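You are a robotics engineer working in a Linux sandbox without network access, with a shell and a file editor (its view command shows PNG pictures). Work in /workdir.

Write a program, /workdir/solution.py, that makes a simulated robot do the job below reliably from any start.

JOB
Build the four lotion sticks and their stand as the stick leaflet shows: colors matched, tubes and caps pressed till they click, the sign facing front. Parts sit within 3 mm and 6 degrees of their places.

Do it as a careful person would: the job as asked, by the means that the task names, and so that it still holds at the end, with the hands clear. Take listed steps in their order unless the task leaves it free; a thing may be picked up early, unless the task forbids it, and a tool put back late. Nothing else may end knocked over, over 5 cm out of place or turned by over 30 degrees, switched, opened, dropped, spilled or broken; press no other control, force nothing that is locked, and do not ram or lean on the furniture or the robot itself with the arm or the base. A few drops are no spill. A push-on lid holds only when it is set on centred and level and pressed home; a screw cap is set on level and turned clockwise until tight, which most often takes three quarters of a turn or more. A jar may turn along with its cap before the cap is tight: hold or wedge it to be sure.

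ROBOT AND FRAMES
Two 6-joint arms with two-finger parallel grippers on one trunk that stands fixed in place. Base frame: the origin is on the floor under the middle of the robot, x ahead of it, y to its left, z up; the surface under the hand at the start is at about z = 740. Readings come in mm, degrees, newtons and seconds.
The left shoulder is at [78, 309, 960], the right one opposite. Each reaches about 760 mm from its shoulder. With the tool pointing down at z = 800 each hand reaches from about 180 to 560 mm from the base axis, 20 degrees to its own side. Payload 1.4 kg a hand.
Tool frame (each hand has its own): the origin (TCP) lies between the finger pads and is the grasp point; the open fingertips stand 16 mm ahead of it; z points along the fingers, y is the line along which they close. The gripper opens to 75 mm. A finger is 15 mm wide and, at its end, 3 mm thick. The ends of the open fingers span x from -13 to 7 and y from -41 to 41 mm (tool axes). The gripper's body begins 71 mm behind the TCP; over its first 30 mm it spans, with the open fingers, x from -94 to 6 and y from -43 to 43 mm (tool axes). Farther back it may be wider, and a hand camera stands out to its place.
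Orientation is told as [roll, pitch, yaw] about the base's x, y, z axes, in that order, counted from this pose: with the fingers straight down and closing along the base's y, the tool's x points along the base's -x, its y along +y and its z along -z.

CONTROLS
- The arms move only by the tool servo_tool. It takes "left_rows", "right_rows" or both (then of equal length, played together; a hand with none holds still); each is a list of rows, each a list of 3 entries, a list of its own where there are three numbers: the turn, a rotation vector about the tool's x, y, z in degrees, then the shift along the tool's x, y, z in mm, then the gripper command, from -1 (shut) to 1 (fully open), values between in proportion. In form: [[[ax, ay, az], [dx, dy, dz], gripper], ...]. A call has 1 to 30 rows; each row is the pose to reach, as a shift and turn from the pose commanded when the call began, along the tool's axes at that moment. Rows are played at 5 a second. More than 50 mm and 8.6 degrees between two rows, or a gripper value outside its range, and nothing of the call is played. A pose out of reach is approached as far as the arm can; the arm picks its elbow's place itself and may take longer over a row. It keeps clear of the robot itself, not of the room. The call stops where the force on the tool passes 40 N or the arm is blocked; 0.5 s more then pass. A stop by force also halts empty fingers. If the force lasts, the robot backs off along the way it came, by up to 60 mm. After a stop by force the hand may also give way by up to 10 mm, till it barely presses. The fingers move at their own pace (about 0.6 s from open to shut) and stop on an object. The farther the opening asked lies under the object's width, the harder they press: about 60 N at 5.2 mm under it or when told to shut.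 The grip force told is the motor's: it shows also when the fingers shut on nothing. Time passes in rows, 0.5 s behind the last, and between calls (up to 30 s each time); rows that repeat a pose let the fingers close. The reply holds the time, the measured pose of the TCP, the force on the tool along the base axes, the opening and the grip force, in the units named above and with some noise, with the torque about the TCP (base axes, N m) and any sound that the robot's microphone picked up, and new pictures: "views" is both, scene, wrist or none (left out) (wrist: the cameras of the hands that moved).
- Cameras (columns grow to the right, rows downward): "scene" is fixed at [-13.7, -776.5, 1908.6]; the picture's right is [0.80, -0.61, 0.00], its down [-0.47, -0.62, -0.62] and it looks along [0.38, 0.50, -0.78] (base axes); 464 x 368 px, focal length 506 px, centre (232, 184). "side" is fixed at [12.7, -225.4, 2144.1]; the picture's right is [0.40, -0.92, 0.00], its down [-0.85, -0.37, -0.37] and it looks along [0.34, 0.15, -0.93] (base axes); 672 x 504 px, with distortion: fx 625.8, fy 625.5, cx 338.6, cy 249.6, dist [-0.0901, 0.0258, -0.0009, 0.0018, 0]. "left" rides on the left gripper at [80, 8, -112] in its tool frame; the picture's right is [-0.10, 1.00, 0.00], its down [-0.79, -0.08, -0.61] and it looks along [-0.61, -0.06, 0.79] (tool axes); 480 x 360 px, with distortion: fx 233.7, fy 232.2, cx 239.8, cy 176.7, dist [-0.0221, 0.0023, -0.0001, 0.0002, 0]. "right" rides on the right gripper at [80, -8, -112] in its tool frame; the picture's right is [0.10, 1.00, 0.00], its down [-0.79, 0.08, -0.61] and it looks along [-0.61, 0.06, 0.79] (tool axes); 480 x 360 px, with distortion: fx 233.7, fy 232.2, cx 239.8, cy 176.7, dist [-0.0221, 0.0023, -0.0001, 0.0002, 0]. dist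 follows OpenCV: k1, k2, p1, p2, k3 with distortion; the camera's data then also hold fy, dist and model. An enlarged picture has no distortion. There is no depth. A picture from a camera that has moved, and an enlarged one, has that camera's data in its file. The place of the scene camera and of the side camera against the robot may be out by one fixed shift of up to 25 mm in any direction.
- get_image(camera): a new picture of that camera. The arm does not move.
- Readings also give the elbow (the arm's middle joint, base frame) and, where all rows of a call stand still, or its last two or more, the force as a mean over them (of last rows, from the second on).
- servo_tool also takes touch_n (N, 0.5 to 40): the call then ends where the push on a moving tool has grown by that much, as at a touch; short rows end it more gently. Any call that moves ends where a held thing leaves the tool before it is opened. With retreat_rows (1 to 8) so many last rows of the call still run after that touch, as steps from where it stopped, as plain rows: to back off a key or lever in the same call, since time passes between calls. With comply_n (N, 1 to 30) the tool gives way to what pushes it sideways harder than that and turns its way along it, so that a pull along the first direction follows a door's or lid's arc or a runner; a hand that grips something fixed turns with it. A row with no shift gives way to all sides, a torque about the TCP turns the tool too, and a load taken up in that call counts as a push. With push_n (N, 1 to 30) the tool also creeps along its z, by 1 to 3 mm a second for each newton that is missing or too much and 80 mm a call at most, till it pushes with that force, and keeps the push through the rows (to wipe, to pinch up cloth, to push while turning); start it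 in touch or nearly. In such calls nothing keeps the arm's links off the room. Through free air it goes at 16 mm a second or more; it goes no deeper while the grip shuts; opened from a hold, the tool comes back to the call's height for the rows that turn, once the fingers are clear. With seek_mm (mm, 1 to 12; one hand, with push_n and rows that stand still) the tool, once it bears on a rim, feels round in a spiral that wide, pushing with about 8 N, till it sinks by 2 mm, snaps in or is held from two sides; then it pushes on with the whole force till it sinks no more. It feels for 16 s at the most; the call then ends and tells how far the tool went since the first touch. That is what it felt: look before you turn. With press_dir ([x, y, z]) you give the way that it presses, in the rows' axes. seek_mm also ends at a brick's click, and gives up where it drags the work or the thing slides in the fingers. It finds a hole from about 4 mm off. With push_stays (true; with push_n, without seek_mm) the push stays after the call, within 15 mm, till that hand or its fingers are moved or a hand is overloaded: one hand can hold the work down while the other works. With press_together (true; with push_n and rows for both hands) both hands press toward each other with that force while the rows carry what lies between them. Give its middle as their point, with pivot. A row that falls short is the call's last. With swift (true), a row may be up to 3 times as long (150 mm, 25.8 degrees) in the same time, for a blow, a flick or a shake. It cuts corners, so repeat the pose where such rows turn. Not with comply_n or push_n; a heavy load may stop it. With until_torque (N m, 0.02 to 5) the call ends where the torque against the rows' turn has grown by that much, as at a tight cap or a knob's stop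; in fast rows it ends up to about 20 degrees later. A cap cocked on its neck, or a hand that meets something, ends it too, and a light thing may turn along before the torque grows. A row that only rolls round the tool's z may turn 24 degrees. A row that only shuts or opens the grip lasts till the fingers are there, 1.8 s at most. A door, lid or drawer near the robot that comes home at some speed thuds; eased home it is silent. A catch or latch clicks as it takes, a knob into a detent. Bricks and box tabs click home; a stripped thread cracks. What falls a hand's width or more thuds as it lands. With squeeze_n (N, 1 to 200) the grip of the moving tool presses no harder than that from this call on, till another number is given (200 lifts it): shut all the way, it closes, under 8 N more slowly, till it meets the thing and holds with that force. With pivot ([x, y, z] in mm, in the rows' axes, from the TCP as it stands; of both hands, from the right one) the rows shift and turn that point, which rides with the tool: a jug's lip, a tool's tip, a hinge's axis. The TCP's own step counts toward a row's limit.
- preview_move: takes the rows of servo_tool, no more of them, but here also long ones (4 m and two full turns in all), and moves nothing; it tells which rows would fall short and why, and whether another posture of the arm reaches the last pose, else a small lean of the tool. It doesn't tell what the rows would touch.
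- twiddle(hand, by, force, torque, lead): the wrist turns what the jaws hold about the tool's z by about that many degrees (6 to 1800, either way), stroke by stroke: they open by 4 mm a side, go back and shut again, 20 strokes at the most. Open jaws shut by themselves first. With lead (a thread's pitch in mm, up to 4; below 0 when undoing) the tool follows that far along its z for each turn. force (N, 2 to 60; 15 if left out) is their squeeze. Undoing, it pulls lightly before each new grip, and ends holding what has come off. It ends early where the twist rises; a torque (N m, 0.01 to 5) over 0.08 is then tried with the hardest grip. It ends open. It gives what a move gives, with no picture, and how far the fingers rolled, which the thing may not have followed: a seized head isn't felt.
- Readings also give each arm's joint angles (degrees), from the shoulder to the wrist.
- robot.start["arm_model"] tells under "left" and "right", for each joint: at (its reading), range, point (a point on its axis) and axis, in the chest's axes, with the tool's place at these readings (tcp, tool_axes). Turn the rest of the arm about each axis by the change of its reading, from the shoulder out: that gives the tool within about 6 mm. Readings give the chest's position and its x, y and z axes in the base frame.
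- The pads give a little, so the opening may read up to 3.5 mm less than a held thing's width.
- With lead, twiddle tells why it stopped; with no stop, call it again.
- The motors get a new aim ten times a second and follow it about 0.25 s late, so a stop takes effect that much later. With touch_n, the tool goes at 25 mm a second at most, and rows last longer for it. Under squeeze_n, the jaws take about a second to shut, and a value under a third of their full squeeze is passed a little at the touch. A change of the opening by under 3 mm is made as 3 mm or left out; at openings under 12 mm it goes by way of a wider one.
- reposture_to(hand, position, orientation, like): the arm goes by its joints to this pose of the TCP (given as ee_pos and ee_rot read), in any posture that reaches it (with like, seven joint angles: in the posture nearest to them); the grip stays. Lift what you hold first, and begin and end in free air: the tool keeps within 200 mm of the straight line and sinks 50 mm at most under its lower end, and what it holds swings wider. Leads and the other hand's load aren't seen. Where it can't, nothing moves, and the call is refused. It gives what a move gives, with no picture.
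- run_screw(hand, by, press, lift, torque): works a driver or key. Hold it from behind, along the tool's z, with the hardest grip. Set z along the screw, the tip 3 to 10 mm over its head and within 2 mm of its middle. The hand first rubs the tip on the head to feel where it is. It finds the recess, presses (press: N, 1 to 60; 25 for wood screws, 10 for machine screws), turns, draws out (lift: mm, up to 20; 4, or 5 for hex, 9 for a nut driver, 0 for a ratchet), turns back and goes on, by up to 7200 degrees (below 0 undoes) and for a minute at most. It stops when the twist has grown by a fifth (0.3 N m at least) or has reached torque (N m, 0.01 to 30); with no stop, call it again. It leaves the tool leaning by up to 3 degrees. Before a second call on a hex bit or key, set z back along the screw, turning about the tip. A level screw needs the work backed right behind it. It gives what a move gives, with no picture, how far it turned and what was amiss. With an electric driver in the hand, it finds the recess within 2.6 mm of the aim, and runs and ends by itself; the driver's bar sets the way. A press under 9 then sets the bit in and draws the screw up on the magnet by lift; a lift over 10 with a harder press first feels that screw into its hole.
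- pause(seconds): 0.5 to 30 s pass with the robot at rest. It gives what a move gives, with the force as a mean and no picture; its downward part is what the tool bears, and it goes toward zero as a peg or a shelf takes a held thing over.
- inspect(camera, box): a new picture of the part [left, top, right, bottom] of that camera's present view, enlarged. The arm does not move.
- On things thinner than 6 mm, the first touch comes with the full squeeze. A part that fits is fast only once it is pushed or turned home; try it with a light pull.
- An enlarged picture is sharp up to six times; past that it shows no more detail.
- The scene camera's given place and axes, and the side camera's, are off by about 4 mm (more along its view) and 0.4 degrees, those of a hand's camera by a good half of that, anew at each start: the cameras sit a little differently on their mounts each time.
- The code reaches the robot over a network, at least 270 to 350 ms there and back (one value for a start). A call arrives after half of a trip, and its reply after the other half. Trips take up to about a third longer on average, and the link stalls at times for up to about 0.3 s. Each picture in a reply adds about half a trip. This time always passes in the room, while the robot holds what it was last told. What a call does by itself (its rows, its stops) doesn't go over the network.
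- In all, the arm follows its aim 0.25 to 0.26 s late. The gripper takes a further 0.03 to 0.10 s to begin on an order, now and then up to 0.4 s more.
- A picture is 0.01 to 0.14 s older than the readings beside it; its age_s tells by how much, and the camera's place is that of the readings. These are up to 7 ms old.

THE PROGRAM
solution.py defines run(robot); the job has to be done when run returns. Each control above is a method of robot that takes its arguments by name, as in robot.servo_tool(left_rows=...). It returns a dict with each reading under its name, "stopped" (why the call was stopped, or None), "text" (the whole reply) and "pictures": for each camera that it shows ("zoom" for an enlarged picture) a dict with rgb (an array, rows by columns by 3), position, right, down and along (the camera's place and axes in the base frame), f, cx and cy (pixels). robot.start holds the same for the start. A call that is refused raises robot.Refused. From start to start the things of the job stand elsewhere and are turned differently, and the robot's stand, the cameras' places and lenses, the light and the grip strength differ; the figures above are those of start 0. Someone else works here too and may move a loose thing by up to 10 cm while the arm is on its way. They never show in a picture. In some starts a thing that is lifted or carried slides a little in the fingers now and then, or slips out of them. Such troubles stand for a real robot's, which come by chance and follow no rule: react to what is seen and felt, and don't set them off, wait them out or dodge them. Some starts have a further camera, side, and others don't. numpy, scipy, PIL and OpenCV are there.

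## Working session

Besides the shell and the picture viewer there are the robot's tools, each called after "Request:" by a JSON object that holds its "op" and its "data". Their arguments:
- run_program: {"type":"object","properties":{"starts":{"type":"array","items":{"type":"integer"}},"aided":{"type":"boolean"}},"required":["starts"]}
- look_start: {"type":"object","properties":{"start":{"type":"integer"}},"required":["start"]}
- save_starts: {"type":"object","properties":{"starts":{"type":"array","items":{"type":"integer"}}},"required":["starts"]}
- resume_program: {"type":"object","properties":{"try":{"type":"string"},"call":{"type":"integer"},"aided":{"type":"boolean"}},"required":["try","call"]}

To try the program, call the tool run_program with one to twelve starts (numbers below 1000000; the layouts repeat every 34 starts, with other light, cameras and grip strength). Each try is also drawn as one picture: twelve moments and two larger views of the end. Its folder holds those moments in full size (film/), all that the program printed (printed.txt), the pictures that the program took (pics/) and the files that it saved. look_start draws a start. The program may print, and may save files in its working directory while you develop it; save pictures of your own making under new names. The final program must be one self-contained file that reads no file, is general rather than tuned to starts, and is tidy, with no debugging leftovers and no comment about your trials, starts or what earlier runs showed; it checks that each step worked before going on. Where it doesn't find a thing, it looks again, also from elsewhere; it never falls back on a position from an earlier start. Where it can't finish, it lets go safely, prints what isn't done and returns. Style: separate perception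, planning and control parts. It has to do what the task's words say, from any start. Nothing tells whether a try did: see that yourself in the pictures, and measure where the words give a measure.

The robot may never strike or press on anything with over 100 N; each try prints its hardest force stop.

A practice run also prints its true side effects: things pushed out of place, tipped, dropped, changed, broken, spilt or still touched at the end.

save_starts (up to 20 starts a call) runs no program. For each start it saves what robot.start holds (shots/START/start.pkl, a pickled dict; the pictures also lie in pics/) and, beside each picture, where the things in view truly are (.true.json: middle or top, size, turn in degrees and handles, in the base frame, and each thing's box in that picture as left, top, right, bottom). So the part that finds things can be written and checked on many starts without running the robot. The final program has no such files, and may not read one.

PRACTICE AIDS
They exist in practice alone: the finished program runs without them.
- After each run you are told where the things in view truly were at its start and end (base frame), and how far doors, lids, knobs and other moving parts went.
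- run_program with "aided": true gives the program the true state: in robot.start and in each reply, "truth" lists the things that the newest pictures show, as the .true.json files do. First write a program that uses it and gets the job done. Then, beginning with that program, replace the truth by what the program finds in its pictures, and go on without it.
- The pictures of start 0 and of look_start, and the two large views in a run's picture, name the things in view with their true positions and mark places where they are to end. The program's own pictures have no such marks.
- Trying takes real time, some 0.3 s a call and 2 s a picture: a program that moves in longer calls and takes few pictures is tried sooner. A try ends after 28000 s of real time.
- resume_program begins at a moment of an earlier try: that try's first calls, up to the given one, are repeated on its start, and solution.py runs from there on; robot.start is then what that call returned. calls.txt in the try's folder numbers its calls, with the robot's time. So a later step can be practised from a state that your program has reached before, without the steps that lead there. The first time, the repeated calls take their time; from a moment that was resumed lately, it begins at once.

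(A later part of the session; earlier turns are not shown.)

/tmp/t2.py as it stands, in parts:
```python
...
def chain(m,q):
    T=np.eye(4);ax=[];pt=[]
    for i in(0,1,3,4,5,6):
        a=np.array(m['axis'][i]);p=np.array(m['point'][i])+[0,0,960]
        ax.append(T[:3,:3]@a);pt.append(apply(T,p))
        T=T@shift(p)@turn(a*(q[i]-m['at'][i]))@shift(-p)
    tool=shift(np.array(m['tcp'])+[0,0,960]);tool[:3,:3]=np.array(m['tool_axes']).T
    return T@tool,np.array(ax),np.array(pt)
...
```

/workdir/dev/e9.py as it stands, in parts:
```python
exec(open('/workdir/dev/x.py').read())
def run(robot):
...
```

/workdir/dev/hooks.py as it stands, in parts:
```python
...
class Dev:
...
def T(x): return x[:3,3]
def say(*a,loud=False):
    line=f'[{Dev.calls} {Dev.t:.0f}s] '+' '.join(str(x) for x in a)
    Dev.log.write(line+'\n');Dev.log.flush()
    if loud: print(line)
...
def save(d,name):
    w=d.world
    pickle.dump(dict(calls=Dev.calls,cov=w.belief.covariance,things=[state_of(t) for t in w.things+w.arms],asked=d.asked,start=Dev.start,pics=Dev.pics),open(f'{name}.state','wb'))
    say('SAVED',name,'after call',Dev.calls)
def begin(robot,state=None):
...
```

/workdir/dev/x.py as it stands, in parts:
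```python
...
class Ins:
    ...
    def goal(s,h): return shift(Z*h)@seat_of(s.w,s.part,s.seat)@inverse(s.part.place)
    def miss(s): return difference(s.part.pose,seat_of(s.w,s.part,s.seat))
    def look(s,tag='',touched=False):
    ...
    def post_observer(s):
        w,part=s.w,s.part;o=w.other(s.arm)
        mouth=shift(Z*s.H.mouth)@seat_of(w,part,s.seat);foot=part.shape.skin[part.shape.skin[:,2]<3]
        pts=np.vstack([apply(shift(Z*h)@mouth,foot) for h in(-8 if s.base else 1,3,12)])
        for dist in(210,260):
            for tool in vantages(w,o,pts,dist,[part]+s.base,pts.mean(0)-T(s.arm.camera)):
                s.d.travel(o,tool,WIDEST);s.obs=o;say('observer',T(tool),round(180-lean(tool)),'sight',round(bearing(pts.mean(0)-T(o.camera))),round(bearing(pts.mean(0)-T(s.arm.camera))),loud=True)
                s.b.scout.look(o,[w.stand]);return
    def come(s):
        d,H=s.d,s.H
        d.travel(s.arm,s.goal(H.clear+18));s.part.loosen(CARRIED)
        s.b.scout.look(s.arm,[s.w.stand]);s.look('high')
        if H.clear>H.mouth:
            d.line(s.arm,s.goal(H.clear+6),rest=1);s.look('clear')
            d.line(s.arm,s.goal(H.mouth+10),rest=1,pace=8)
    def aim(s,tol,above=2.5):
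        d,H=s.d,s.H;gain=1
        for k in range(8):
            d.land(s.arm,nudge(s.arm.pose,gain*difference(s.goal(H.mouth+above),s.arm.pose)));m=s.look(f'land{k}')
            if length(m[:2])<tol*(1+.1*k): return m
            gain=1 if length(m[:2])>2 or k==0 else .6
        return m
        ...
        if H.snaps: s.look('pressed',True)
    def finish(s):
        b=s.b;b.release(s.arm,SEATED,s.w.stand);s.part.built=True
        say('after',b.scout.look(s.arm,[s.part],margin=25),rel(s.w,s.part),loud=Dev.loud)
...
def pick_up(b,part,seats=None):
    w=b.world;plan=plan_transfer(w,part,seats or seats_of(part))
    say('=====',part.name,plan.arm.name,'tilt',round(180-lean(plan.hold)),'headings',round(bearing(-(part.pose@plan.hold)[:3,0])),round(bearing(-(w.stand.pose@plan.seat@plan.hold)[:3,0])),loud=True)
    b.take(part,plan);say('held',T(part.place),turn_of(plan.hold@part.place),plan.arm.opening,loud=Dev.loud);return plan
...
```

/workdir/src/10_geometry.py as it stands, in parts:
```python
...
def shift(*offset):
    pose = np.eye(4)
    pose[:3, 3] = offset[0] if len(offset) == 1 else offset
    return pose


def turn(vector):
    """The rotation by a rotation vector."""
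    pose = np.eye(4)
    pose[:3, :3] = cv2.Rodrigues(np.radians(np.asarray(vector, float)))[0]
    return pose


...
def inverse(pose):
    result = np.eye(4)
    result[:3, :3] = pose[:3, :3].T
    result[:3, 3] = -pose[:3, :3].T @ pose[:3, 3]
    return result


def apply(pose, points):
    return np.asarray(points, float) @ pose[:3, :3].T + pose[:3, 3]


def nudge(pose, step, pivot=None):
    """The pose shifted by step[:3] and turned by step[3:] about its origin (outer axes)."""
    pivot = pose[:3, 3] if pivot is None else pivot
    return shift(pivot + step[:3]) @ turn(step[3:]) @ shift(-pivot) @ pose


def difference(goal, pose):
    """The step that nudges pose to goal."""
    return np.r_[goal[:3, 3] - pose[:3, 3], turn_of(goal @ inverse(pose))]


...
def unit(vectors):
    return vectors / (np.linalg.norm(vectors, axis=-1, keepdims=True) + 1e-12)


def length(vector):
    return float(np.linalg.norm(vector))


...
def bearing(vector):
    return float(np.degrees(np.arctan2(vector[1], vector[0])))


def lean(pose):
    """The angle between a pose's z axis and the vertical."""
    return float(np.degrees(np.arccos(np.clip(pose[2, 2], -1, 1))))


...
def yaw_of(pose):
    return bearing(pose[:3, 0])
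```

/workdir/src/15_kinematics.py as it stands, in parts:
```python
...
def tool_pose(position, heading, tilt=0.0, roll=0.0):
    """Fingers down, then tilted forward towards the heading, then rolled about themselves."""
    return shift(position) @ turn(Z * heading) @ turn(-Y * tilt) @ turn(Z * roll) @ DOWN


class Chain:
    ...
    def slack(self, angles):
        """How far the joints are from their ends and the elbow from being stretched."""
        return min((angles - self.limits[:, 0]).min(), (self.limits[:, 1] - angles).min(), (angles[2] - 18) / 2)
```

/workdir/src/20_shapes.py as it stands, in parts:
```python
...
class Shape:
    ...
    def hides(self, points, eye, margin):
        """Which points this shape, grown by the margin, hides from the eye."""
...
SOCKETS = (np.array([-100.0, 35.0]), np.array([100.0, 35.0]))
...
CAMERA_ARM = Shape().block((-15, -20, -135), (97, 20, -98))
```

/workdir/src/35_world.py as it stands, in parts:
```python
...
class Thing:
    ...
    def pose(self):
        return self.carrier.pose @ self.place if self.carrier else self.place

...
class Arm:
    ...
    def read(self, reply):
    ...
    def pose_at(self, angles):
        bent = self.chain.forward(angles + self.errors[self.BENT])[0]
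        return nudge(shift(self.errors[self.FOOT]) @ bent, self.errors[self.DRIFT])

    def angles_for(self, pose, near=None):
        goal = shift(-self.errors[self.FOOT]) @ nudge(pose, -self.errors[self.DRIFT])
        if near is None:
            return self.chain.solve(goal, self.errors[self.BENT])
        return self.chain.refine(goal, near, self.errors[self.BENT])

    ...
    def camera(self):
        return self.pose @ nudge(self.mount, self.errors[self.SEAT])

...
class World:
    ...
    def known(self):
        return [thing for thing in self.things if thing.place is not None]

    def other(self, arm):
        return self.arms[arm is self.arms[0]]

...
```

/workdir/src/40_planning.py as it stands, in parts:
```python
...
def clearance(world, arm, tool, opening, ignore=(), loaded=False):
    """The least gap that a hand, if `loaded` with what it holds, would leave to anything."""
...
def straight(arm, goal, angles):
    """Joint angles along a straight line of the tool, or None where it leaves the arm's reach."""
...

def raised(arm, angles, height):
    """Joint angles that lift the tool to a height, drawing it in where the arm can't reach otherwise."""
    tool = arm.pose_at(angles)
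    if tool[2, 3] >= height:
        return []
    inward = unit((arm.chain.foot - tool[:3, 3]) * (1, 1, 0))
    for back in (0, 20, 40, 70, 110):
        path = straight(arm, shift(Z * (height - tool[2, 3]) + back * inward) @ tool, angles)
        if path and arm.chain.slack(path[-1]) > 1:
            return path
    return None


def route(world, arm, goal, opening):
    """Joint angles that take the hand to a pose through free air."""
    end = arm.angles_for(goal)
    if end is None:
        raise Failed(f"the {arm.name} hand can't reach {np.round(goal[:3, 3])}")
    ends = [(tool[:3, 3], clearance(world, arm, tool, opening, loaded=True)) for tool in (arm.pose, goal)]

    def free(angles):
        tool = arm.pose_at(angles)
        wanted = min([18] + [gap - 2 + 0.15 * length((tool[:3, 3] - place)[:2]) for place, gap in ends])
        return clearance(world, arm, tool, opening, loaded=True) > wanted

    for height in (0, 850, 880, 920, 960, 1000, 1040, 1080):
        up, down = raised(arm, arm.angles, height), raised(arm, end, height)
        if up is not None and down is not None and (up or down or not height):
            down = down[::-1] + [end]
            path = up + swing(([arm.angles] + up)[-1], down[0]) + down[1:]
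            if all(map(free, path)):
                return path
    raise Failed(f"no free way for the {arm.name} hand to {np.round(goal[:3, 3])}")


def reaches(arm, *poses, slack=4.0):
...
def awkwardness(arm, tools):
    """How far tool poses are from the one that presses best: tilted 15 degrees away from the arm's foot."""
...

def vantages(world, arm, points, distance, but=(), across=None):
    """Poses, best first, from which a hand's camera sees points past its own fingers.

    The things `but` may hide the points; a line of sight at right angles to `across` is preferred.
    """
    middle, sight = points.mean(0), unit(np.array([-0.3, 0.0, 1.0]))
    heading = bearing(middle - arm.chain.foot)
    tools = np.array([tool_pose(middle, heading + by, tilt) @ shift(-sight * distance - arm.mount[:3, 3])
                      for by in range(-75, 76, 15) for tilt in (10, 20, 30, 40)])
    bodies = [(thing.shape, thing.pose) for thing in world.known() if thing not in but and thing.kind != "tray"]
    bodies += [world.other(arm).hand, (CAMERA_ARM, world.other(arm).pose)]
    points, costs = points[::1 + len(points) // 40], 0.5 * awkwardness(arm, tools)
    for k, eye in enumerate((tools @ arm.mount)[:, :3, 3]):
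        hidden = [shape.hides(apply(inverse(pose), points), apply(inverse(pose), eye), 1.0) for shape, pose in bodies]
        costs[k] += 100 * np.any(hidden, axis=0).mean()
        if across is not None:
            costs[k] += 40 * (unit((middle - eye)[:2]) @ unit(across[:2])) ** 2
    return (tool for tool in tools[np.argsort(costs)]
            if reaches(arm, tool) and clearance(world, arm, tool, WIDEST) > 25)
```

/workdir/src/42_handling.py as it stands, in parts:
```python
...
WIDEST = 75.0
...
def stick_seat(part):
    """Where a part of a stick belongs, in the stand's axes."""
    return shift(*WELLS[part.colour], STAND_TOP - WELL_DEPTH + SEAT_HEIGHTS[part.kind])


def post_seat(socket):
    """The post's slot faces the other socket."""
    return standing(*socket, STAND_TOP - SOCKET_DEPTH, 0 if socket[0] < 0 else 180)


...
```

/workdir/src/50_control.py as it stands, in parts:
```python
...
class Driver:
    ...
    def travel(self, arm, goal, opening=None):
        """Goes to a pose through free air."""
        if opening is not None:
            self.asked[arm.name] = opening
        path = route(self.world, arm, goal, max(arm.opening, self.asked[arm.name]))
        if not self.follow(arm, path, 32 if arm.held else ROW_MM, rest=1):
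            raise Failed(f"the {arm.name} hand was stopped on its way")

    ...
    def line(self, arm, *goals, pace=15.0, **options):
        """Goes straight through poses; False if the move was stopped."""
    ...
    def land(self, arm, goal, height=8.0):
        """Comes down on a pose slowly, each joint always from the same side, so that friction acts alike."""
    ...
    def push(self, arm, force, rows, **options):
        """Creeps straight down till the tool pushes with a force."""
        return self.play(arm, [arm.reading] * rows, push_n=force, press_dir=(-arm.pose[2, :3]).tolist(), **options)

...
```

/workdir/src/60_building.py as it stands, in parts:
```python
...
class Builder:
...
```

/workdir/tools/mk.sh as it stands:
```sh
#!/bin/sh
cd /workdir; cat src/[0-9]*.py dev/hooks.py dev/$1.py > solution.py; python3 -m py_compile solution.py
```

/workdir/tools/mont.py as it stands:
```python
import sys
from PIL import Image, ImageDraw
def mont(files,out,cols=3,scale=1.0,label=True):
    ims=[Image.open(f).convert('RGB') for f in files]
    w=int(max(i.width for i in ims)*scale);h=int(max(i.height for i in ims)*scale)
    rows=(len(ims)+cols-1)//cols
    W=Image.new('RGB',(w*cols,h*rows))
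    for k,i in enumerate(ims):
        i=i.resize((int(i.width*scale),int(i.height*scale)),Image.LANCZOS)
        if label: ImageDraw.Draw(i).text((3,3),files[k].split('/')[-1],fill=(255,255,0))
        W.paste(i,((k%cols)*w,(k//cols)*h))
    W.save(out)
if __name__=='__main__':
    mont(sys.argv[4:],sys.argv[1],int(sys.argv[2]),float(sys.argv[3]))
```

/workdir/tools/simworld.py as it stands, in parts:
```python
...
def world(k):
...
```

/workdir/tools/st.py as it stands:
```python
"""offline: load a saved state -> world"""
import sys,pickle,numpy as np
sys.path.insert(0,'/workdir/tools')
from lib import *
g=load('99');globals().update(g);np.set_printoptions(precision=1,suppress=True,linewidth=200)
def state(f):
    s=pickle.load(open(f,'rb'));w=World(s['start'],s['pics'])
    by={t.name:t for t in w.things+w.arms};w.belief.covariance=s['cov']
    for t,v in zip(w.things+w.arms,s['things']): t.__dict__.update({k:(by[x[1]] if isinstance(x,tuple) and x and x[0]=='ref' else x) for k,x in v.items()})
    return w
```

```bash
cd /workdir && cut -c1-230 runs/014_start6/dev.txt; ls runs/014_start6/fit | tr '\n' ' '
```

```text
[431 0s]   fit1 pCap:0.87 Sta:0.98 pRef:0.07 pTub:0.79 (6) seen 0.71 [ 0.1  0.   0.4 -0.  -0.  -0. ] [ 0.2 -0.1  0.4 -0.   0.  -0. ]
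[431 0s]   fit2 pCap:0.87 Sta:0.98 pTub:0.79 (3) seen 0.71 [ 0.2 -0.1  0.3 -0.  -0.  -0. ] [ 0.2 -0.1  0.4  0.   0.  -0. ]
[431 0s] single purple cap [True] [ 1.1  0.4 21.8] [-0.1  0.1 -0. ] grasp [ 5.1 -0.2 24. ] F 0 lean 1.0
[432 0s]   fit3 pCap:0.91 Sta:0.98 pRef:0.14 pTub:0.79 (6) seen 0.72 [-0.1 -0.  -0.  -0.   0.  -0. ] [-0.  -0.1 -0.   0.  -0.  -0. ]
[432 0s]   fit4 pCap:0.91 Sta:0.98 pTub:0.79 (3) seen 0.72 [-0. -0.  0. -0.  0.  0.] [-0.  -0.1 -0.   0.  -0.   0. ]
[432 0s] both purple cap [True] [ 1.1  0.4 21.8] [-0.1  0.1 -0. ] grasp [ 5.1 -0.2 24.1] F 0 lean 1.0
[433 0s]   fit5 pCap:0.90 Sta:0.98 pRef:0.00 pTub:0.79 (6) seen 0.71 [-0. -0. -0. -0.  0.  0.] [-0.  -0.1 -0.  -0.  -0.   0. ]
[433 0s]   fit6 pCap:0.90 Sta:0.98 pTub:0.79 (3) seen 0.71 [-0. -0. -0. -0.  0.  0.] [-0. -0. -0. -0. -0. -0.]
[433 0s] both purple cap [True] [ 1.   0.3 21.8] [-0.1  0.1 -0. ] grasp [ 5.2 -0.2 24.1] F 0 lean 0.9
[434 692s]   R n=8 [-1.1 -0.3 -9.3] err [-1.6  0.3 -1.5] at [287.5  83.  861.7] F [-3.1 -5.8  0. ] w 30.8 34.3 
[435 692s]   fit7 pCap:0.81 Sta:0.97 pRef:0.00 pTub:0.79 (6) seen 0.71 [-0.7  0.4  0.1  0.   0.   0. ] [-0.7  0.5  0.2  0.  -0.   0. ]
[435 692s]   fit8 pCap:0.81 Sta:0.97 pTub:0.79 (3) seen 0.71 [-0.7  0.5  0.1  0.   0.   0. ] [-0.7  0.6  0.1  0.  -0.   0. ]
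[435 692s] land purple cap [True] [-2.4  1.  11.2] [-0.  -0.2 -0.1] grasp [ 5.1 -0.2 24. ] F [-3.1 -5.8  0. ] lean 0.9
[436 695s]   R n=8 [ 2.5 -1.   1.2] err [-0.4 -0.4 -0.9] at [288.9  82.1 862.1] F [ 0.1  2.2 -0.6] w 30.8 34.6 
[437 695s]   fit9 pCap:0.82 Sta:0.97 pRef:0.00 pTub:0.77 (6) seen 0.71 [-0.6  0.  -0.1 -0.   0.   0.1] [-0.7  0.  -0.1 -0.1 -0.   0.1]
[437 695s]   fit10 pCap:0.82 Sta:0.97 pTub:0.77 (3) seen 0.71 [-0.6  0.1 -0.1 -0.  -0.   0.1] [-0.7  0.1 -0.1 -0.1 -0.   0.1]
[437 695s] land purple cap [True] [-1.1 -0.3 11.5] [ 0.  -0.   0.2] grasp [ 5.1 -0.2 24. ] F [ 0.1  2.2 -0.6] lean 0.9
[438 699s]   R n=3 [0. 0. 0.] push_n=8 seek_mm=3 err [  0.3  -0.2 -11.1] at [288.5  82.1 851.1] F [-0.9  0.1  2.2] w 30.8 34.3 stopped in row 3 (right hand): it sank and bears again, or is held from two sides; the com the right to
[439 699s]   fit11 pCap:0.68 Sta:0.96 pRef:0.32 pTub:0.76 (6) seen 0.58 [ 0.1 -0.   0.1 -0.1  0.   0. ] [ 0.  -0.1 -0.  -0.1  0.1  0. ]
[439 699s]   fit12 pCap:0.67 Sta:0.96 pTub:0.75 (3) seen 0.56 [-0.   0.  -0.2 -0.1  0.   0. ] [-0.  -0.1 -0.3 -0.1  0.   0. ]
[439 699s] seek purple cap [True] [-0.6 -0.7  0.3] [ 0.3 -0.2  0.1] grasp [ 5.1 -0.2 24.1] F [-0.9  0.1  2.2] lean 0.8
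0001.jpg 0001.pkl 0002.jpg 0002.pkl 0003.jpg 0003.pkl 0004.jpg 0004.pkl 0005.jpg 0005.pkl 0006.jpg 0006.pkl 0007.jpg 0008.jpg 0009.jpg 0010.jpg 0011.jpg 0012.jpg 
```

```bash
cd /workdir && cat > /tmp/a.py <<'E'
exec(open('/workdir/tools/st.py').read())
w=state('runs/013_start6/purple_cap_hover.state');o=w.arms[0];print(o.chain.foot,o.chain.limits.T)
middle=w.parts['tube'][0].pose[:3,3]+Z*50;sight=unit(np.array([-0.3,0,1]));heading=bearing(middle-o.chain.foot)
for distance in (210,260,310):
  print(distance)
  for tilt in (0,10,20,30,40):
    row=[]
    for by in range(-75,76,25):
        t=tool_pose(middle,heading+by,tilt)@shift(-sight*distance-o.mount[:3,3])
        row.append(f"{'R' if reaches(o,t) else '-'}{clearance(w,o,t,75):4.0f}")
    print(tilt,*row)
E
python3 /tmp/a.py
```

```text
[ 60.1 299.9 919.2] [[-148.  -88.    2.  -88.    2. -118.]
 [ 173.  118.  175.   88.  178.  118.]]
210
0 R -30 R -29 R -31 R -30 R -32 R -34 R -32
10 R -34 R -35 R -34 R -32 R -34 R -31 R -32
20 R -31 R -31 R -33 R -33 R -33 R -32 R -33
30 R -33 R -32 R -32 R -31 R -32 R -33 R -35
40 R -32 R -30 R -27 R -23 R -21 R -21 R -21
260
0 R -33 R -34 R -33 R -32 R -31 R -33 R -32
10 R -29 R -31 R -32 R -31 R -30 R -29 R -28
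20 R -29 R -29 R -28 R -27 R -26 R -30 R -28
30 R -19 R -20 R -20 R -18 R -19 R -22 R -23
40 R   1 R   3 R  -3 R   4 R   9 R   1 R -18
310
0 R -21 R -24 R -24 R -25 R -28 R -30 R -31
10 R -28 R -27 R -27 R -28 R -29 R -29 R -29
20 R -17 R -19 R -21 R -21 R -21 R -21 R -21
30 R   9 R  11 R   8 R   8 R   5 R  -1 R -10
40 -  11 R  11 R  27 R  28 R  28 R  22 -  -4
```

```bash
cd /workdir && python3 - <<'E'
p='src/40_planning.py';s=open(p).read()
i=s.index('def vantages')
s=s[:i]+'''def vantages(world, arm, points, but=(), across=None):
    """Poses, best first, from which a hand's camera sees points past its own fingers.

    The things `but` may hide the points; a line of sight at right angles to `across` is preferred.
    """
    middle, sight = points.mean(0), unit(np.array([-0.2, 0.0, 1.0]))
    heading = bearing(middle - arm.chain.foot)
    tools = np.array([tool_pose(middle, heading + by, tilt) @ shift(-sight * distance - arm.mount[:3, 3])
                      for by in range(-75, 76, 15) for tilt in (15, 30, 42, 54) for distance in (250, 300, 350)])
    eyes = (tools @ arm.mount)[:, :3, 3]
    costs = 0.3 * awkwardness(arm, tools) + 0.15 * np.linalg.norm(eyes - middle, axis=1)
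    if across is not None:
        costs += 40 * (unit((middle - eyes)[:, :2]) @ unit(across[:2])) ** 2
    bodies = [(thing.shape, thing.pose) for thing in world.known() if thing not in but and thing.kind != "tray"]
    bodies += [world.other(arm).hand, (CAMERA_ARM, world.other(arm).pose)]
    points, backs = points[::1 + len(points) // 40], [(shape, inverse(pose)) for shape, pose in bodies]
    for k, eye in enumerate(eyes):
        hidden = [shape.hides(apply(back, points), apply(back, eye), 1.0) for shape, back in backs]
        costs[k] += 100 * np.any(hidden, axis=0).mean()
    return (tool for tool in tools[np.argsort(costs)]
            if reaches(arm, tool) and clearance(world, arm, tool, WIDEST) > 22)
'''
open(p,'w').write(s)
p='dev/x.py';s=open(p).read()
s=s.replace("""        for dist in(210,260):
            for tool in vantages(w,o,pts,dist,[part]+s.base,pts.mean(0)-T(s.arm.camera)):""","""        if 1:
            for tool in vantages(w,o,pts,[part]+s.base,pts.mean(0)-T(s.arm.camera)):""")
s=s.replace("""    def finish(s):""","""    def seek(s,f,mm=4):
        d=s.d;d.sounds.clear();t0=Dev.t;r=d.push(s.arm,f,3,seek_mm=mm)
        m=s.look('seek',True);say('   SEEK',m[:3],*[f'lean {lean(t.place):.1f}' for t in s.base],f'{Dev.t-t0:.0f}s',(r['stopped'] or '')[30:110],d.sounds,loud=True);return m
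    def snap(s):
        d=s.d
        for f in(12,18,24,30):
            if d.sounds: break
            d.push(s.arm,f,5);say('push',f,s.miss()[:3],Dev.F,d.sounds,loud=True)
    def finish(s):""")
open(p,'w').write(s)
E
cat > dev/e10.py <<'E'
exec(open('/workdir/dev/x.py').read())
def run(robot):
    d=begin(robot,'/workdir/runs/013_start6/purple_cap_hover.state');w=d.world;b=Builder(d);a=w.arms[1];part=a.held
    seat=stick_seat(part)@turn(Z*yaw_of(inverse(w.stand.pose)@part.pose))
    try:
        for part,off in zip(w.parts['cap'],((1.5,1.5),(-1.5,-1.5),(1.5,-1.5),(-1.5,1.5))):
            if a.held: i=Ins(b,part,seat)
            else: i=Ins(b,part,pick_up(b,part).seat);i.come()
            for k in range(2): d.land(a,shift(*off,0)@i.goal(13));m=i.look('land')
            print(m[:3]);i.seek(8);i.snap();i.finish()
        save(d,'caps')
        part=w.parts['post'][0]
        plan=pick_up(b,part,[(0,post_seat(SOCKETS[0]))]);Dev.loud=True
        i=Ins(b,part,plan.seat);d.travel(i.arm,i.goal(45));i.post_observer();i.look('high');save(d,'post_hover')
        i.aim(1.0,3);i.seek(8);i.finish();save(d,'post')
    except Exception as e:
        say(traceback.format_exc()[-700:],loud=True)
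E
tools/mk.sh e10
```

```text
(no output)
```

Request:
{"op": "resume_program", "data": {"try": "013_start6", "call": 430}}

```text
start 6: the program ran to its end; ended at 960 s after 132 calls; force stops 0; side effects: none; picture: runs/015_start6/film.png
truly, at the start (base frame, mm): counter stand middle [488.0, -65.0, 755.0], turned -85.0 degrees; purple twist dial middle [490.0, 216.0, 772.0], turned -85.0 degrees; purple balm refill middle [564.0, -514.0, 774.0], turned -82.0 degrees; green twist dial middle [478.0, 348.0, 772.0], turned -85.0 degrees; green balm refill middle [547.0, -383.0, 774.0], turned -82.0 degrees; orange twist dial middle [496.0, 151.0, 772.0], turned -85.0 degrees; orange balm refill middle [555.0, -449.0, 774.0], turned -82.0 degrees; blue twist dial middle [484.0, 282.0, 772.0], turned -85.0 degrees; blue balm refill middle [538.0, -318.0, 774.0], turned -82.0 degrees; slotted post middle [652.0, 315.0, 820.0], turned -85.0 degrees; slotted post middle [661.0, 215.0, 820.0], turned -85.0 degrees; wooden sign middle [645.0, -403.0, 775.0], turned -82.0 degrees; purple tube middle [559.0, 289.0, 771.0], turned -85.0 degrees; purple cap middle [463.0, -328.0, 760.0], turned -82.0 degrees; green tube middle [571.0, 158.0, 771.0], turned -85.0 degrees; green cap middle [481.0, -459.0, 760.0], turned -82.0 degrees
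truly, at the end (base frame, mm): counter stand middle [306.0, 1.0, 755.0], turned -92.0 degrees; purple twist dial middle [298.0, 89.0, 790.0], turned -162.0 degrees; purple balm refill middle [298.0, 89.0, 817.0], turned 0.0 degrees; green twist dial middle [295.0, 30.0, 790.0], turned -129.0 degrees; green balm refill middle [296.0, 30.0, 817.0], turned -8.0 degrees; orange twist dial middle [294.0, -27.0, 790.0], turned -128.0 degrees; orange balm refill middle [294.0, -27.0, 817.0], turned -26.0 degrees; blue twist dial middle [292.0, -85.0, 790.0], turned -147.0 degrees; blue balm refill middle [293.0, -84.0, 817.0], turned -47.0 degrees; slotted post middle [652.0, 315.0, 820.0], turned -84.0 degrees; slotted post middle [344.0, 100.0, 826.0], turned -90.0 degrees; wooden sign middle [645.0, -403.0, 775.0], turned -82.0 degrees; purple tube middle [298.0, 89.0, 807.0], turned -90.0 degrees; purple cap middle [298.0, 89.0, 838.0], turned -25.0 degrees; green tube middle [295.0, 30.0, 807.0], turned -91.0 degrees; green cap middle [295.0, 30.0, 838.0], turned -10.0 degrees
[-0.4  0.2 13.8]
[436 695s]    SEEK [-0.5 -0.5  0.1] lean 1.0 4s  it sank and bears again, or is held from two sides; the commanded pose is now t ['heard: snap']
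[440 701s] ===== green cap right tilt 15 headings -15 58
[-0.8 -3.  12.5]
[461 741s]    SEEK [-0.4 -0.6  0.1] lean 0.3 5s  it sank and bears again, or is held from two sides; the commanded pose is now t ['heard: snap']
[465 747s] ===== orange cap right tilt 15 headings -15 43
[ 1.5 -2.4 13.6]
[486 798s]    SEEK [ 2.4 -1.   9.9] lean 0.7 19s  []
[487 802s] push 12 [ 2.2 -1.   9.6] [-1.5, -2.4, 12.5] []
[488 804s] push 18 [ 2.6 -0.7  9.1] [0.8, 0.1, 17.3] []
[489 806s] push 24 [ 3.3 -0.3  8.3] [-1.1, -0.6, 25.2] []
[490 808s] push 30 [ 2.3 -1.3  4.1] [-0.8, -2.4, 27.0] []
[494 813s] ===== blue cap right tilt 15 headings -30 43
[-0.5  1.2 12.3]
[516 867s]    SEEK [-0.6  1.8 10.1] lean 0.3 19s  []
[517 870s] push 12 [-0.6  1.5  9.7] [-0.5, 0.3, 12.6] []
[518 872s] push 18 [-0.7  1.1  9.4] [-1.6, -1.3, 17.3] []
[519 874s] push 24 [0.6 1.6 8.6] [0.2, -0.3, 24.7] []
[520 876s] push 30 [-0.6  0.8  4.1] [-2.2, -1.2, 26.8] []
[524 881s] ===== first post left tilt 38 headings 3 -2
[540 910s] observer [313.5 -50.3 957.8] 42 sight 85 -7
[543 910s] high first post [True, True] [-6.3  7.9 48.8] [ 1.1  1.  -0.7] grasp [ 68.4  -0.3 100.4] F [1.4 0.9 1.4]
[546 916s] land0 first post [True, True] [ 4.7 -3.  26. ] [-0.  -0.2  0.5] grasp [68.6 -0.3 99.7] F [-3.2  1.7  0.5]
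[549 921s] land1 first post [True, True] [ 1.4  0.3 23. ] [-0.1 -0.4 -0.1] grasp [68.5 -0.3 99.5] F [-1.9  0.8  0.1]
[552 926s] land2 first post [True, True] [-0.7  1.  23.1] [ 0.   0.  -0.2] grasp [68.5 -0.3 99.4] F [-1.1 -1.1  2.7]
[555 930s] land3 first post [True, True] [ 0.5  0.8 23.1] [-0.2 -0.2  0.1] grasp [68.5 -0.2 99.4] F [-1.3  1.2  1.4]
[558 951s] seek first post [True, True] [ 0.2 -1.   5.1] [-0.   0.3 -0.1] grasp [74.4  0.3 85.2] F [-2.2 -0.4 12.4]
[558 951s]    SEEK [ 0.2 -1.   5.1] 21s  []
[562 959s] after True first post on stand [-99.   34.9  10.2] lean 0.6 yaw 0.1
```

```bash
cd /workdir && sed -n '/first post left/,$p' runs/015_start6/dev.txt | cut -c1-220 | sed -n '20,32p;48,70p'; ls runs/015_start6/fit | tail -1
```

```text
[541 910s]   fit63 Sta:0.94 gDia:0.01 oTub:0.00 gTub:0.42 (8) seen 0.19 [ 1.4 -1.4 -0.5 -0.2 -0.1  0.2] [-0.2  0.2  0.1 -0.  -0.  -0.1]
[541 910s]   fit64 Sta:0.94 gCap:0.74 oCap:0.87 (3) seen 0.17 [ 1.3 -1.4 -0.5 -0.2 -0.1  0.2] [-0.2  0.2  0.1  0.  -0.  -0.1]
[542 910s]   fit65 fPos:0.83 Sta:0.95 pCap:0.82 pRef:0.02 (8) seen 0.42 [-0.2 -0.4 -0.2 -0.1 -0.  -0.2] [-2.8  2.2  3.4  0.3  0.8 -0. ]
[542 910s]   fit66 fPos:0.83 Sta:0.95 pCap:0.82 pTub:0.67 (5) seen 0.42 [-0.2 -0.4 -0.2 -0.1 -0.  -0.2] [-2.8  2.2  3.4  0.3  0.8 -0. ]
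[543 910s]   fit67 fPos:0.70 Sta:0.85 pCap:0.75 pRef:0.01 (7) seen 0.63 [ 0.1 -1.2 -0.7  0.1 -0.2 -0.2] [-0.1 -1.4  1.8  0.1 -0.  -0.3]
[543 910s]   fit68 fPos:0.70 Sta:0.85 pCap:0.75 gCap:0.69 (5) seen 0.63 [ 0.1 -1.2 -0.7  0.1 -0.2 -0.2] [-0.1 -1.4  1.8  0.1 -0.  -0.3]
[543 910s] high first post [True, True] [-6.3  7.9 48.8] [ 1.1  1.  -0.7] grasp [ 68.4  -0.3 100.4] F [1.4 0.9 1.4]
[543 910s] SAVED post_hover after call 543
[544 916s]   L n=8 [  4.4  -6.  -25.9] err [ 4.5 -1.7  2.8] at [332.1  93.5 900.7] F [-3.2  1.7  0.5] w 15.4 37.1 
[545 916s]   fit69 fPos:0.83 Sta:0.92 pCap:0.81 pRef:0.04 (8) seen 0.48 [-0.2 -0.  -0.2  0.   0.  -0.1] [-0.6  0.1 -0.3 -0.   0.1 -0.1]
[545 916s]   fit70 fPos:0.83 Sta:0.92 pCap:0.81 pTub:0.65 (5) seen 0.48 [-0.2 -0.  -0.1  0.   0.  -0. ] [-0.6  0.1 -0.3 -0.   0.1 -0.1]
[546 916s]   fit71 fPos:0.53 Sta:0.90 pCap:0.69 pRef:0.01 (8) seen 0.44 [ 0.1 -1.   0.1  0.  -0.1 -0.1] [-0.2 -1.1  0.8  0.1  0.  -0.1]
[546 916s]   fit72 fPos:0.53 Sta:0.90 pCap:0.69 gCap:0.68 (5) seen 0.44 [ 0.  -1.   0.2  0.  -0.  -0.1] [-0.2 -1.1  0.8  0.1  0.  -0.1]
[554 930s]   fit82 fPos:0.79 Sta:0.92 pCap:0.81 pTub:0.68 (5) seen 0.48 [-0.1  0.1 -0.1  0.  -0.  -0. ] [-0.4 -0.6  0.2 -0.  -0.1 -0. ]
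[555 930s]   fit83 fPos:0.59 Sta:0.88 pCap:0.72 pRef:0.02 (8) seen 0.53 [-0.1 -0.2 -0.4  0.  -0.  -0. ] [ 0.3 -0.1 -0.4  0.   0.  -0. ]
[555 930s]   fit84 fPos:0.59 Sta:0.88 pCap:0.72 gCap:0.74 (4) seen 0.53 [-0.1 -0.2 -0.2  0.  -0.  -0. ] [ 0.3 -0.1 -0.4  0.   0.  -0. ]
[555 930s] land3 first post [True, True] [ 0.5  0.8 23.1] [-0.2 -0.2  0.1] grasp [68.5 -0.2 99.4] F [-1.3  1.2  1.4]
[556 951s]   L n=3 [0. 0. 0.] push_n=8 seek_mm=4 err [ -1.1  -3.6 -25.5] at [327.4  93.7 871.5] F [-2.2 -0.4 12.4] w 15.4 36.4  the left tool went since the first touch: [-0.1, -0.4, -1.1]
[557 951s]   fit85 fPos:0.49 Sta:0.91 pRef:0.28 pCap:0.80 (8) seen 0.31 [ 0.  -0.2 -0.2  0.  -0.   0. ] [-5.2  1.3  5.3  0.   2.1  0. ]
[557 951s]   fit86 fPos:0.49 Sta:0.91 pCap:0.80 pTub:0.71 (5) seen 0.30 [-0.  -0.1 -0.3  0.  -0.   0. ] [-5.3  1.3  5.2  0.   2.1  0. ]
[557 951s]   fit87 fPos:0.73 Sta:0.91 pRef:0.29 pCap:0.80 (8) seen 0.39 [ 0.  -0.2  0.1  0.  -0.   0. ] [-10.6   0.9   6.2   0.2   5.6  -0.2]
[557 951s]   fit88 fPos:0.73 Sta:0.91 pCap:0.80 pTub:0.71 (5) seen 0.38 [ 0.  -0.2 -0.   0.  -0.   0. ] [-10.6   0.9   6.1   0.2   5.7  -0.2]
[558 951s]   fit89 fPos:0.75 Sta:0.32 pRef:0.02 pCap:0.35 (8) seen 0.38 [ 1.7  0.1 -1.2  0.3 -0.1  0.1] [-0.5  1.7 -0.1  0.6 -0.   0.1]
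[558 951s]   fit90 fPos:0.75 gCap:0.59 (2) seen 0.38 [ 1.4  0.6 -0.9  0.   0.   0. ] [-0.5  1.3 -0.1  0.3 -0.   0.1]
[558 951s]   fit91 Sta:0.89 gTub:0.43 gRef:0.10 gCap:0.46 (8) seen 0.05 [ 0.6 -0.3  0.1  0.2 -0.5 -0.1] [ 0.1 -0.3 -0.7 -0.   0.1  0. ]
[558 951s]   fit92 Sta:0.89 pTub:0.69 pCap:0.59 fPos:0.75 (4) seen 0.05 [ 0.6 -0.1  0.4  0.2 -0.4 -0.1] [ 0.1 -0.2 -0.7 -0.   0.1  0. ]
[558 951s] seek first post [True, True] [ 0.2 -1.   5.1] [-0.   0.3 -0.1] grasp [74.4  0.3 85.2] F [-2.2 -0.4 12.4]
[558 951s]    SEEK [ 0.2 -1.   5.1] 21s  []
[559 955s]   L n=4 [0. 0. 0.] comply_n=1 err [-0.2 -0.4 -0.1] at [329.3  93.9 871.9] F [-2.5  2.5 11. ] w 15.4 36.7 
[560 957s]   L n=2 [0. 0. 0.] squeeze_n=200 err [-15.2   4.  -12.7] at [313.9  98.5 859.8] F [-0.7  1.1 -0.5] w 26.3 0.0 
[561 959s]   L n=5 [-29.7   0.3  35.1] err [-2.5  0.5 -1. ] at [283.2 100.1 893.5] F [ 0.4 -0.8 -1.6] w 26.3 0.1 
[562 959s]   fit93 fPos:0.82 Sta:0.95 pRef:0.03 pCap:0.65 (8) seen 0.74 [-1.4 -0.1  0.4 -0.   0.2  0. ] [ 0.6  0.8 -5.  -0.3 -0.7 -0.3]
[562 959s]   fit94 fPos:0.83 Sta:0.95 pCap:0.66 pTub:0.74 (6) seen 0.74 [-1.4 -0.1  0.4 -0.   0.2  0. ] [ 0.6  0.8 -5.  -0.3 -0.7 -0.3]
[562 959s] after True first post on stand [-99.   34.9  10.2] lean 0.6 yaw 0.1
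[562 959s] SAVED post after call 562
0094.pkl
```

```bash
cd /workdir && python3 tools/mont.py /tmp/m.png 3 0.9 runs/015_start6/fit/00{66,68,82,84,88,94}.jpg
```

```text
(no output)
```

View /tmp/m.png

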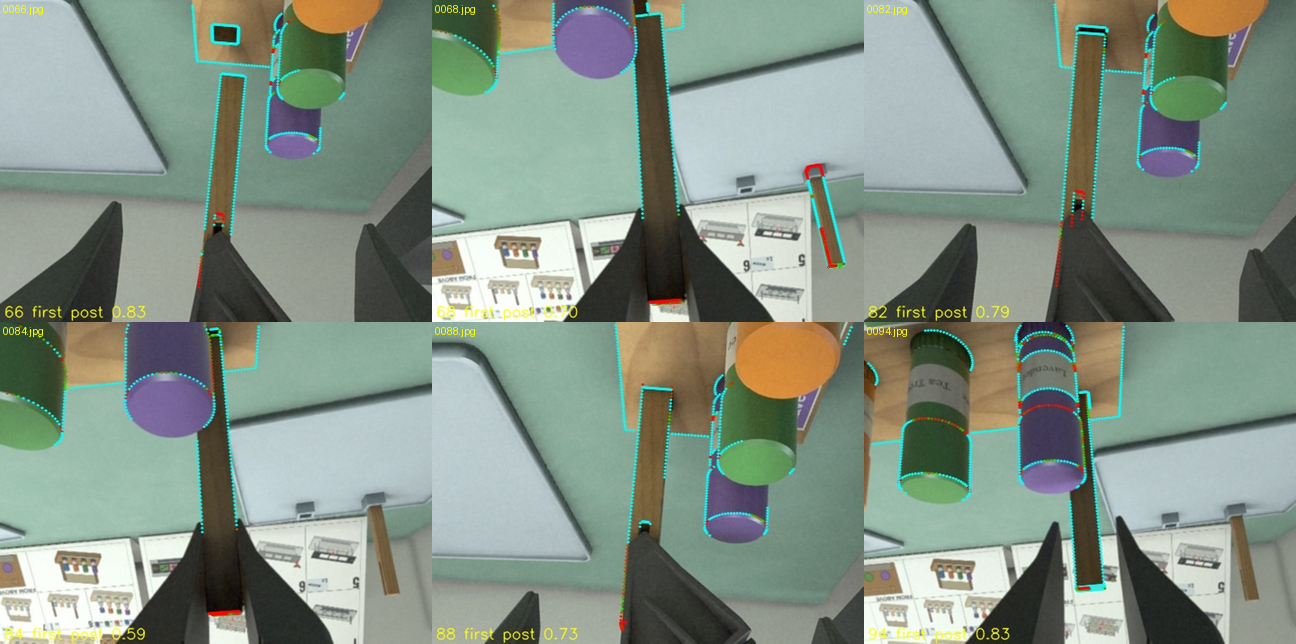

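```bash
cd /workdir && cat >> dev/x.py <<'E'
def peck_test(i,n,tol=1.3,above=2.0,depth=3.5):
    d,H=i.d,i.H;gain=1;done=0;out=[]
    for k in range(4*n):
        d.land(i.arm,nudge(i.arm.pose,gain*difference(i.goal(H.mouth+above),i.arm.pose)));m=i.look('land');gain=1 if length(m[:2])>2 else .7
        out.append(f'{m[0]:.1f},{m[1]:.1f}')
        if length(m[:2])<tol:
            d.line(i.arm,shift(-Z*(m[2]-H.mouth+depth))@i.arm.pose,pace=1.4);F=Dev.F[2];m2=i.look('peck',True)
            print(' '.join(out),f'h{m[2]-H.mouth:.1f} -> {m2[0]:.1f},{m2[1]:.1f} h{m2[2]-H.mouth:.1f} F{F:.0f}',*[f'L{lean(t.place):.1f}' for t in i.base]);out=[]
            d.line(i.arm,shift(Z*8)@i.arm.pose,pace=3);i.look('up',True);gain=1;done+=1
            if done==n: break
E
cat > dev/e10.py <<'E'
exec(open('/workdir/dev/x.py').read())
def run(robot):
    d=begin(robot,'/workdir/runs/013_start6/purple_cap_hover.state');w=d.world;b=Builder(d);a=w.arms[1];part=a.held
    seat=stick_seat(part)@turn(Z*yaw_of(inverse(w.stand.pose)@part.pose))
    try:
        i=Ins(b,part,seat);i.post_observer();i.look('both');i.look('both');peck_test(i,2);Dev.keep=False;peck_test(i,16)
    except Exception as e:
        say(traceback.format_exc()[-700:],loud=True)
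E
tools/mk.sh e10
```

```text
(no output)
```

Request:
{"op": "resume_program", "data": {"try": "013_start6", "call": 430}}

```text
start 6: the program ran to its end; ended at 685 s after 0 calls; force stops 0; side effects: stick purple cap is still touched; picture: runs/016_start6/film.png
truly, at the start (base frame, mm): counter stand middle [488.0, -65.0, 755.0], turned -85.0 degrees; purple twist dial middle [490.0, 216.0, 772.0], turned -85.0 degrees; purple balm refill middle [564.0, -514.0, 774.0], turned -82.0 degrees; green twist dial middle [478.0, 348.0, 772.0], turned -85.0 degrees; green balm refill middle [547.0, -383.0, 774.0], turned -82.0 degrees; orange twist dial middle [496.0, 151.0, 772.0], turned -85.0 degrees; orange balm refill middle [555.0, -449.0, 774.0], turned -82.0 degrees; blue twist dial middle [484.0, 282.0, 772.0], turned -85.0 degrees; blue balm refill middle [538.0, -318.0, 774.0], turned -82.0 degrees; slotted post middle [652.0, 315.0, 820.0], turned -85.0 degrees; slotted post middle [661.0, 215.0, 820.0], turned -85.0 degrees; wooden sign middle [645.0, -403.0, 775.0], turned -82.0 degrees; purple tube middle [559.0, 289.0, 771.0], turned -85.0 degrees; purple cap middle [463.0, -328.0, 760.0], turned -82.0 degrees; green tube middle [571.0, 158.0, 771.0], turned -85.0 degrees; green cap middle [481.0, -459.0, 760.0], turned -82.0 degrees
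truly, at the end (base frame, mm): counter stand middle [306.0, 1.0, 755.0], turned -92.0 degrees; purple twist dial middle [298.0, 88.0, 790.0], turned -162.0 degrees; purple balm refill middle [298.0, 89.0, 817.0], turned 0.0 degrees; green twist dial middle [295.0, 30.0, 790.0], turned -130.0 degrees; green balm refill middle [295.0, 30.0, 817.0], turned -8.0 degrees; orange twist dial middle [293.0, -27.0, 790.0], turned -129.0 degrees; orange balm refill middle [293.0, -26.0, 817.0], turned -27.0 degrees; blue twist dial middle [291.0, -85.0, 790.0], turned -146.0 degrees; blue balm refill middle [292.0, -85.0, 817.0], turned -46.0 degrees; slotted post middle [652.0, 315.0, 820.0], turned -84.0 degrees; slotted post middle [661.0, 215.0, 820.0], turned -85.0 degrees; wooden sign middle [645.0, -403.0, 775.0], turned -82.0 degrees; purple tube middle [298.0, 88.0, 807.0], turned -90.0 degrees; purple cap middle [299.0, 89.0, 860.0], turned -25.0 degrees; green tube middle [295.0, 30.0, 807.0], turned -91.0 degrees; green cap middle [481.0, -459.0, 760.0], turned -82.0 degrees
[430 0s] Traceback (most recent call last):
  File "solution.py", line 1652, in run
    i=Ins(b,part,seat);i.post_observer();i.look('both');i.look('both');peck_test(i,2);Dev.keep=False;peck_test(i,16)
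                       ~~~~~~~~~~~~~~~^^
  File "<string>", line 35, in post_observer
  File "solution.py", line 1327, in travel
    path = route(self.world, arm, goal, max(arm.opening, self.asked[arm.name]))
  File "solution.py", line 1052, in route
    raise Failed(f"no free way for the {arm.name} hand to {np.round(goal[:3, 3])}")
<run_path>.Failed: no free way for the left hand to [207. 120. 941.]
```

```bash
cd /workdir && python3 - <<'E'
p='src/40_planning.py';s=open(p).read()
a=s.index('def raised');b=s.index('def route')
s=s[:a]+'''def way_out(arm, angles, aside, height):
    """Joint angles that draw the tool towards its own side and lift it to a height, or None."""
    path = straight(arm, shift(Y * arm.side * aside) @ arm.pose_at(angles), angles) if aside else []
    if path is None:
        return None
    angles = path[-1] if path else angles
    tool = arm.pose_at(angles)
    if tool[2, 3] >= height:
        return path
    inward = unit((arm.chain.foot - tool[:3, 3]) * (1, 1, 0))
    for back in (0, 20, 40, 70, 110):
        lift = straight(arm, shift(Z * (height - tool[2, 3]) + back * inward) @ tool, angles)
        if lift and arm.chain.slack(lift[-1]) > 1:
            return path + lift
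    return None


'''+s[b:]
s=s.replace("""    for height in (0, 850, 880, 920, 960, 1000, 1040, 1080):
        up, down = raised(arm, arm.angles, height), raised(arm, end, height)
""","""    for aside, height in itertools.product((0, 90), (0, 850, 880, 920, 960, 1000, 1040, 1080)):
        up, down = way_out(arm, arm.angles, aside, height), way_out(arm, end, aside, height)
""")
open(p,'w').write(s)
E
cat > /tmp/a.py <<'E'
exec(open('/workdir/tools/st.py').read())
w=state('runs/013_start6/purple_cap_hover.state');o=w.arms[0];a=w.arms[1]
for c in range(4):
  tube=w.parts['tube'][c]
  if c: a.angles=a.angles_for(shift(tube.pose[:3,3]-w.parts['tube'][c-1].pose[:3,3])@a.pose);a.pose=a.pose_at(a.angles)
  pts=apply(tube.pose,[(x,y,z) for x in(-12,12) for y in(-12,12) for z in(44,55,64)])
  t0=time.time()
  for k,t in zip(range(4),vantages(w,o,pts,[a.held,tube,w.parts['refill'][c]],pts.mean(0)-a.camera[:3,3])):
    try: r=len(route(w,o,t,75))
    except Failed: r=None
    eye=(t@o.mount)[:3,3]
    print(c,t[:3,3],round(180-lean(t)),'sight',round(bearing(pts.mean(0)-eye)),round(length(pts.mean(0)-eye)),round(clearance(w,o,t,75)),r,round(time.time()-t0,1))
E
python3 /tmp/a.py
```

```text
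0 [207.6 119.7 940.5] 54 sight -28 250 23 30 0.4
0 [167.6 141.2 961.4] 54 sight -28 300 30 37 0.5
0 [192.7 127.7 986.8] 42 sight -28 300 26 27 0.7
0 [127.5 162.7 982.3] 54 sight -28 350 30 None 0.9
1 [200.1  50.  940.6] 54 sight -20 250 23 40 0.6
1 [209.4  71.6 940.6] 54 sight -35 250 24 31 0.8
1 [157.6  65.8 961.4] 54 sight -20 300 30 42 0.9
1 [184.3  55.8 986.9] 42 sight -20 300 23 37 1.4
2 [200.3   1.3 940.4] 54 sight -26 250 24 38 0.5
2 [159.4  21.1 961.3] 54 sight -26 300 30 41 0.7
2 [211.6  21.9 940.4] 54 sight -41 250 22 33 0.9
2 [185.1   8.6 986.8] 42 sight -26 300 27 37 1.1
3 [201.4 -53.1 940.2] 54 sight -30 250 23 38 0.3
3 [162.2 -30.1 961.1] 54 sight -30 300 30 40 0.5
3 [186.8 -44.6 986.5] 42 sight -30 300 25 37 0.7
3 [123.1  -7.1 982. ] 54 sight -30 350 30 33 0.8
```

```bash
cd /workdir && tools/mk.sh e10
```

```text
(no output)
```

Request:
{"op": "resume_program", "data": {"try": "013_start6", "call": 430}}

```text
start 6: the program ran to its end; ended at 1013 s after 213 calls; force stops 0; side effects: stick purple cap is still touched; picture: runs/017_start6/film.png
truly, at the start (base frame, mm): counter stand middle [488.0, -65.0, 755.0], turned -85.0 degrees; purple twist dial middle [490.0, 216.0, 772.0], turned -85.0 degrees; purple balm refill middle [564.0, -514.0, 774.0], turned -82.0 degrees; green twist dial middle [478.0, 348.0, 772.0], turned -85.0 degrees; green balm refill middle [547.0, -383.0, 774.0], turned -82.0 degrees; orange twist dial middle [496.0, 151.0, 772.0], turned -85.0 degrees; orange balm refill middle [555.0, -449.0, 774.0], turned -82.0 degrees; blue twist dial middle [484.0, 282.0, 772.0], turned -85.0 degrees; blue balm refill middle [538.0, -318.0, 774.0], turned -82.0 degrees; slotted post middle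 [652.0, 315.0, 820.0], turned -85.0 degrees; slotted post middle [661.0, 215.0, 820.0], turned -85.0 degrees; wooden sign middle [645.0, -403.0, 775.0], turned -82.0 degrees; purple tube middle [559.0, 289.0, 771.0], turned -85.0 degrees; purple cap middle [463.0, -328.0, 760.0], turned -82.0 degrees; green tube middle [571.0, 158.0, 771.0], turned -85.0 degrees; green cap middle [481.0, -459.0, 760.0], turned -82.0 degrees
truly, at the end (base frame, mm): counter stand middle [306.0, 1.0, 755.0], turned -92.0 degrees; purple twist dial middle [297.0, 89.0, 790.0], turned -163.0 degrees; purple balm refill middle [297.0, 89.0, 817.0], turned -1.0 degrees; green twist dial middle [295.0, 30.0, 790.0], turned -130.0 degrees; green balm refill middle [295.0, 30.0, 817.0], turned -8.0 degrees; orange twist dial middle [293.0, -27.0, 790.0], turned -129.0 degrees; orange balm refill middle [293.0, -26.0, 817.0], turned -27.0 degrees; blue twist dial middle [291.0, -85.0, 790.0], turned -146.0 degrees; blue balm refill middle [292.0, -85.0, 817.0], turned -46.0 degrees; slotted post middle [652.0, 315.0, 820.0], turned -84.0 degrees; slotted post middle [661.0, 215.0, 820.0], turned -85.0 degrees; wooden sign middle [645.0, -403.0, 775.0], turned -82.0 degrees; purple tube middle [297.0, 89.0, 807.0], turned -91.0 degrees; purple cap middle [298.0, 90.0, 852.0], turned -24.0 degrees; green tube middle [295.0, 30.0, 807.0], turned -91.0 degrees; green cap middle [481.0, -459.0, 760.0], turned -82.0 degrees
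[431 689s] observer [207.4 119.7 940.6] 54 sight -50 63
-3.0,0.6 0.2,1.1 h2.7 -> 0.9,1.4 h-0.2 F8 L0.4
-0.2,-0.6 h3.4 -> 0.4,0.1 h-2.1 F-0 L0.5
0.1,0.4 h5.6 -> -0.3,-0.4 h-2.9 F2 L0.5
-0.4,-0.1 h5.4 -> -0.7,-0.6 h-2.1 F1 L0.4
-1.0,-2.5 0.1,1.3 h3.2 -> 0.3,1.5 h-0.2 F8 L0.5
-0.9,-1.3 0.1,-0.7 h3.5 -> -0.2,-0.7 h-3.3 F-0 L0.4
-1.3,-2.1 0.7,1.5 -0.3,0.3 h-0.2 -> -0.8,-0.5 h-2.1 F-0 L0.4
-1.7,-1.0 1.1,0.8 -0.8,-2.0 0.8,0.9 h3.4 -> -0.1,-0.6 h-3.8 F1 L0.4
-0.6,0.6 h5.0 -> -0.6,-0.5 h-4.3 F1 L0.4
-0.4,-0.1 h6.8 -> -0.3,0.1 h-3.1 F1 L0.4
-1.1,-1.2 -0.8,-0.0 h2.0 -> 0.0,0.2 h-1.7 F1 L0.4
0.1,-0.5 h6.6 -> -0.1,0.2 h-2.0 F0 L0.4
-1.3,-2.6 0.4,0.5 h2.6 -> 0.3,0.4 h-3.3 F1 L0.4
-1.1,-0.5 h5.2 -> 0.2,0.2 h-1.8 F5 L0.9
-1.2,-0.1 h4.3 -> -1.2,-0.4 h-0.2 F4 L1.4
-1.5,-2.5 0.8,0.4 h4.4 -> 1.7,1.8 h-0.1 F8 L0.1
-1.3,-0.4 -0.6,0.1 h2.1 -> -0.9,-0.4 h-2.0 F0 L0.4
0.5,1.5 0.2,-2.0 -0.1,1.3 -0.0,-0.7 h1.6 -> 0.3,-0.3 h-2.8 F1 L0.5
```

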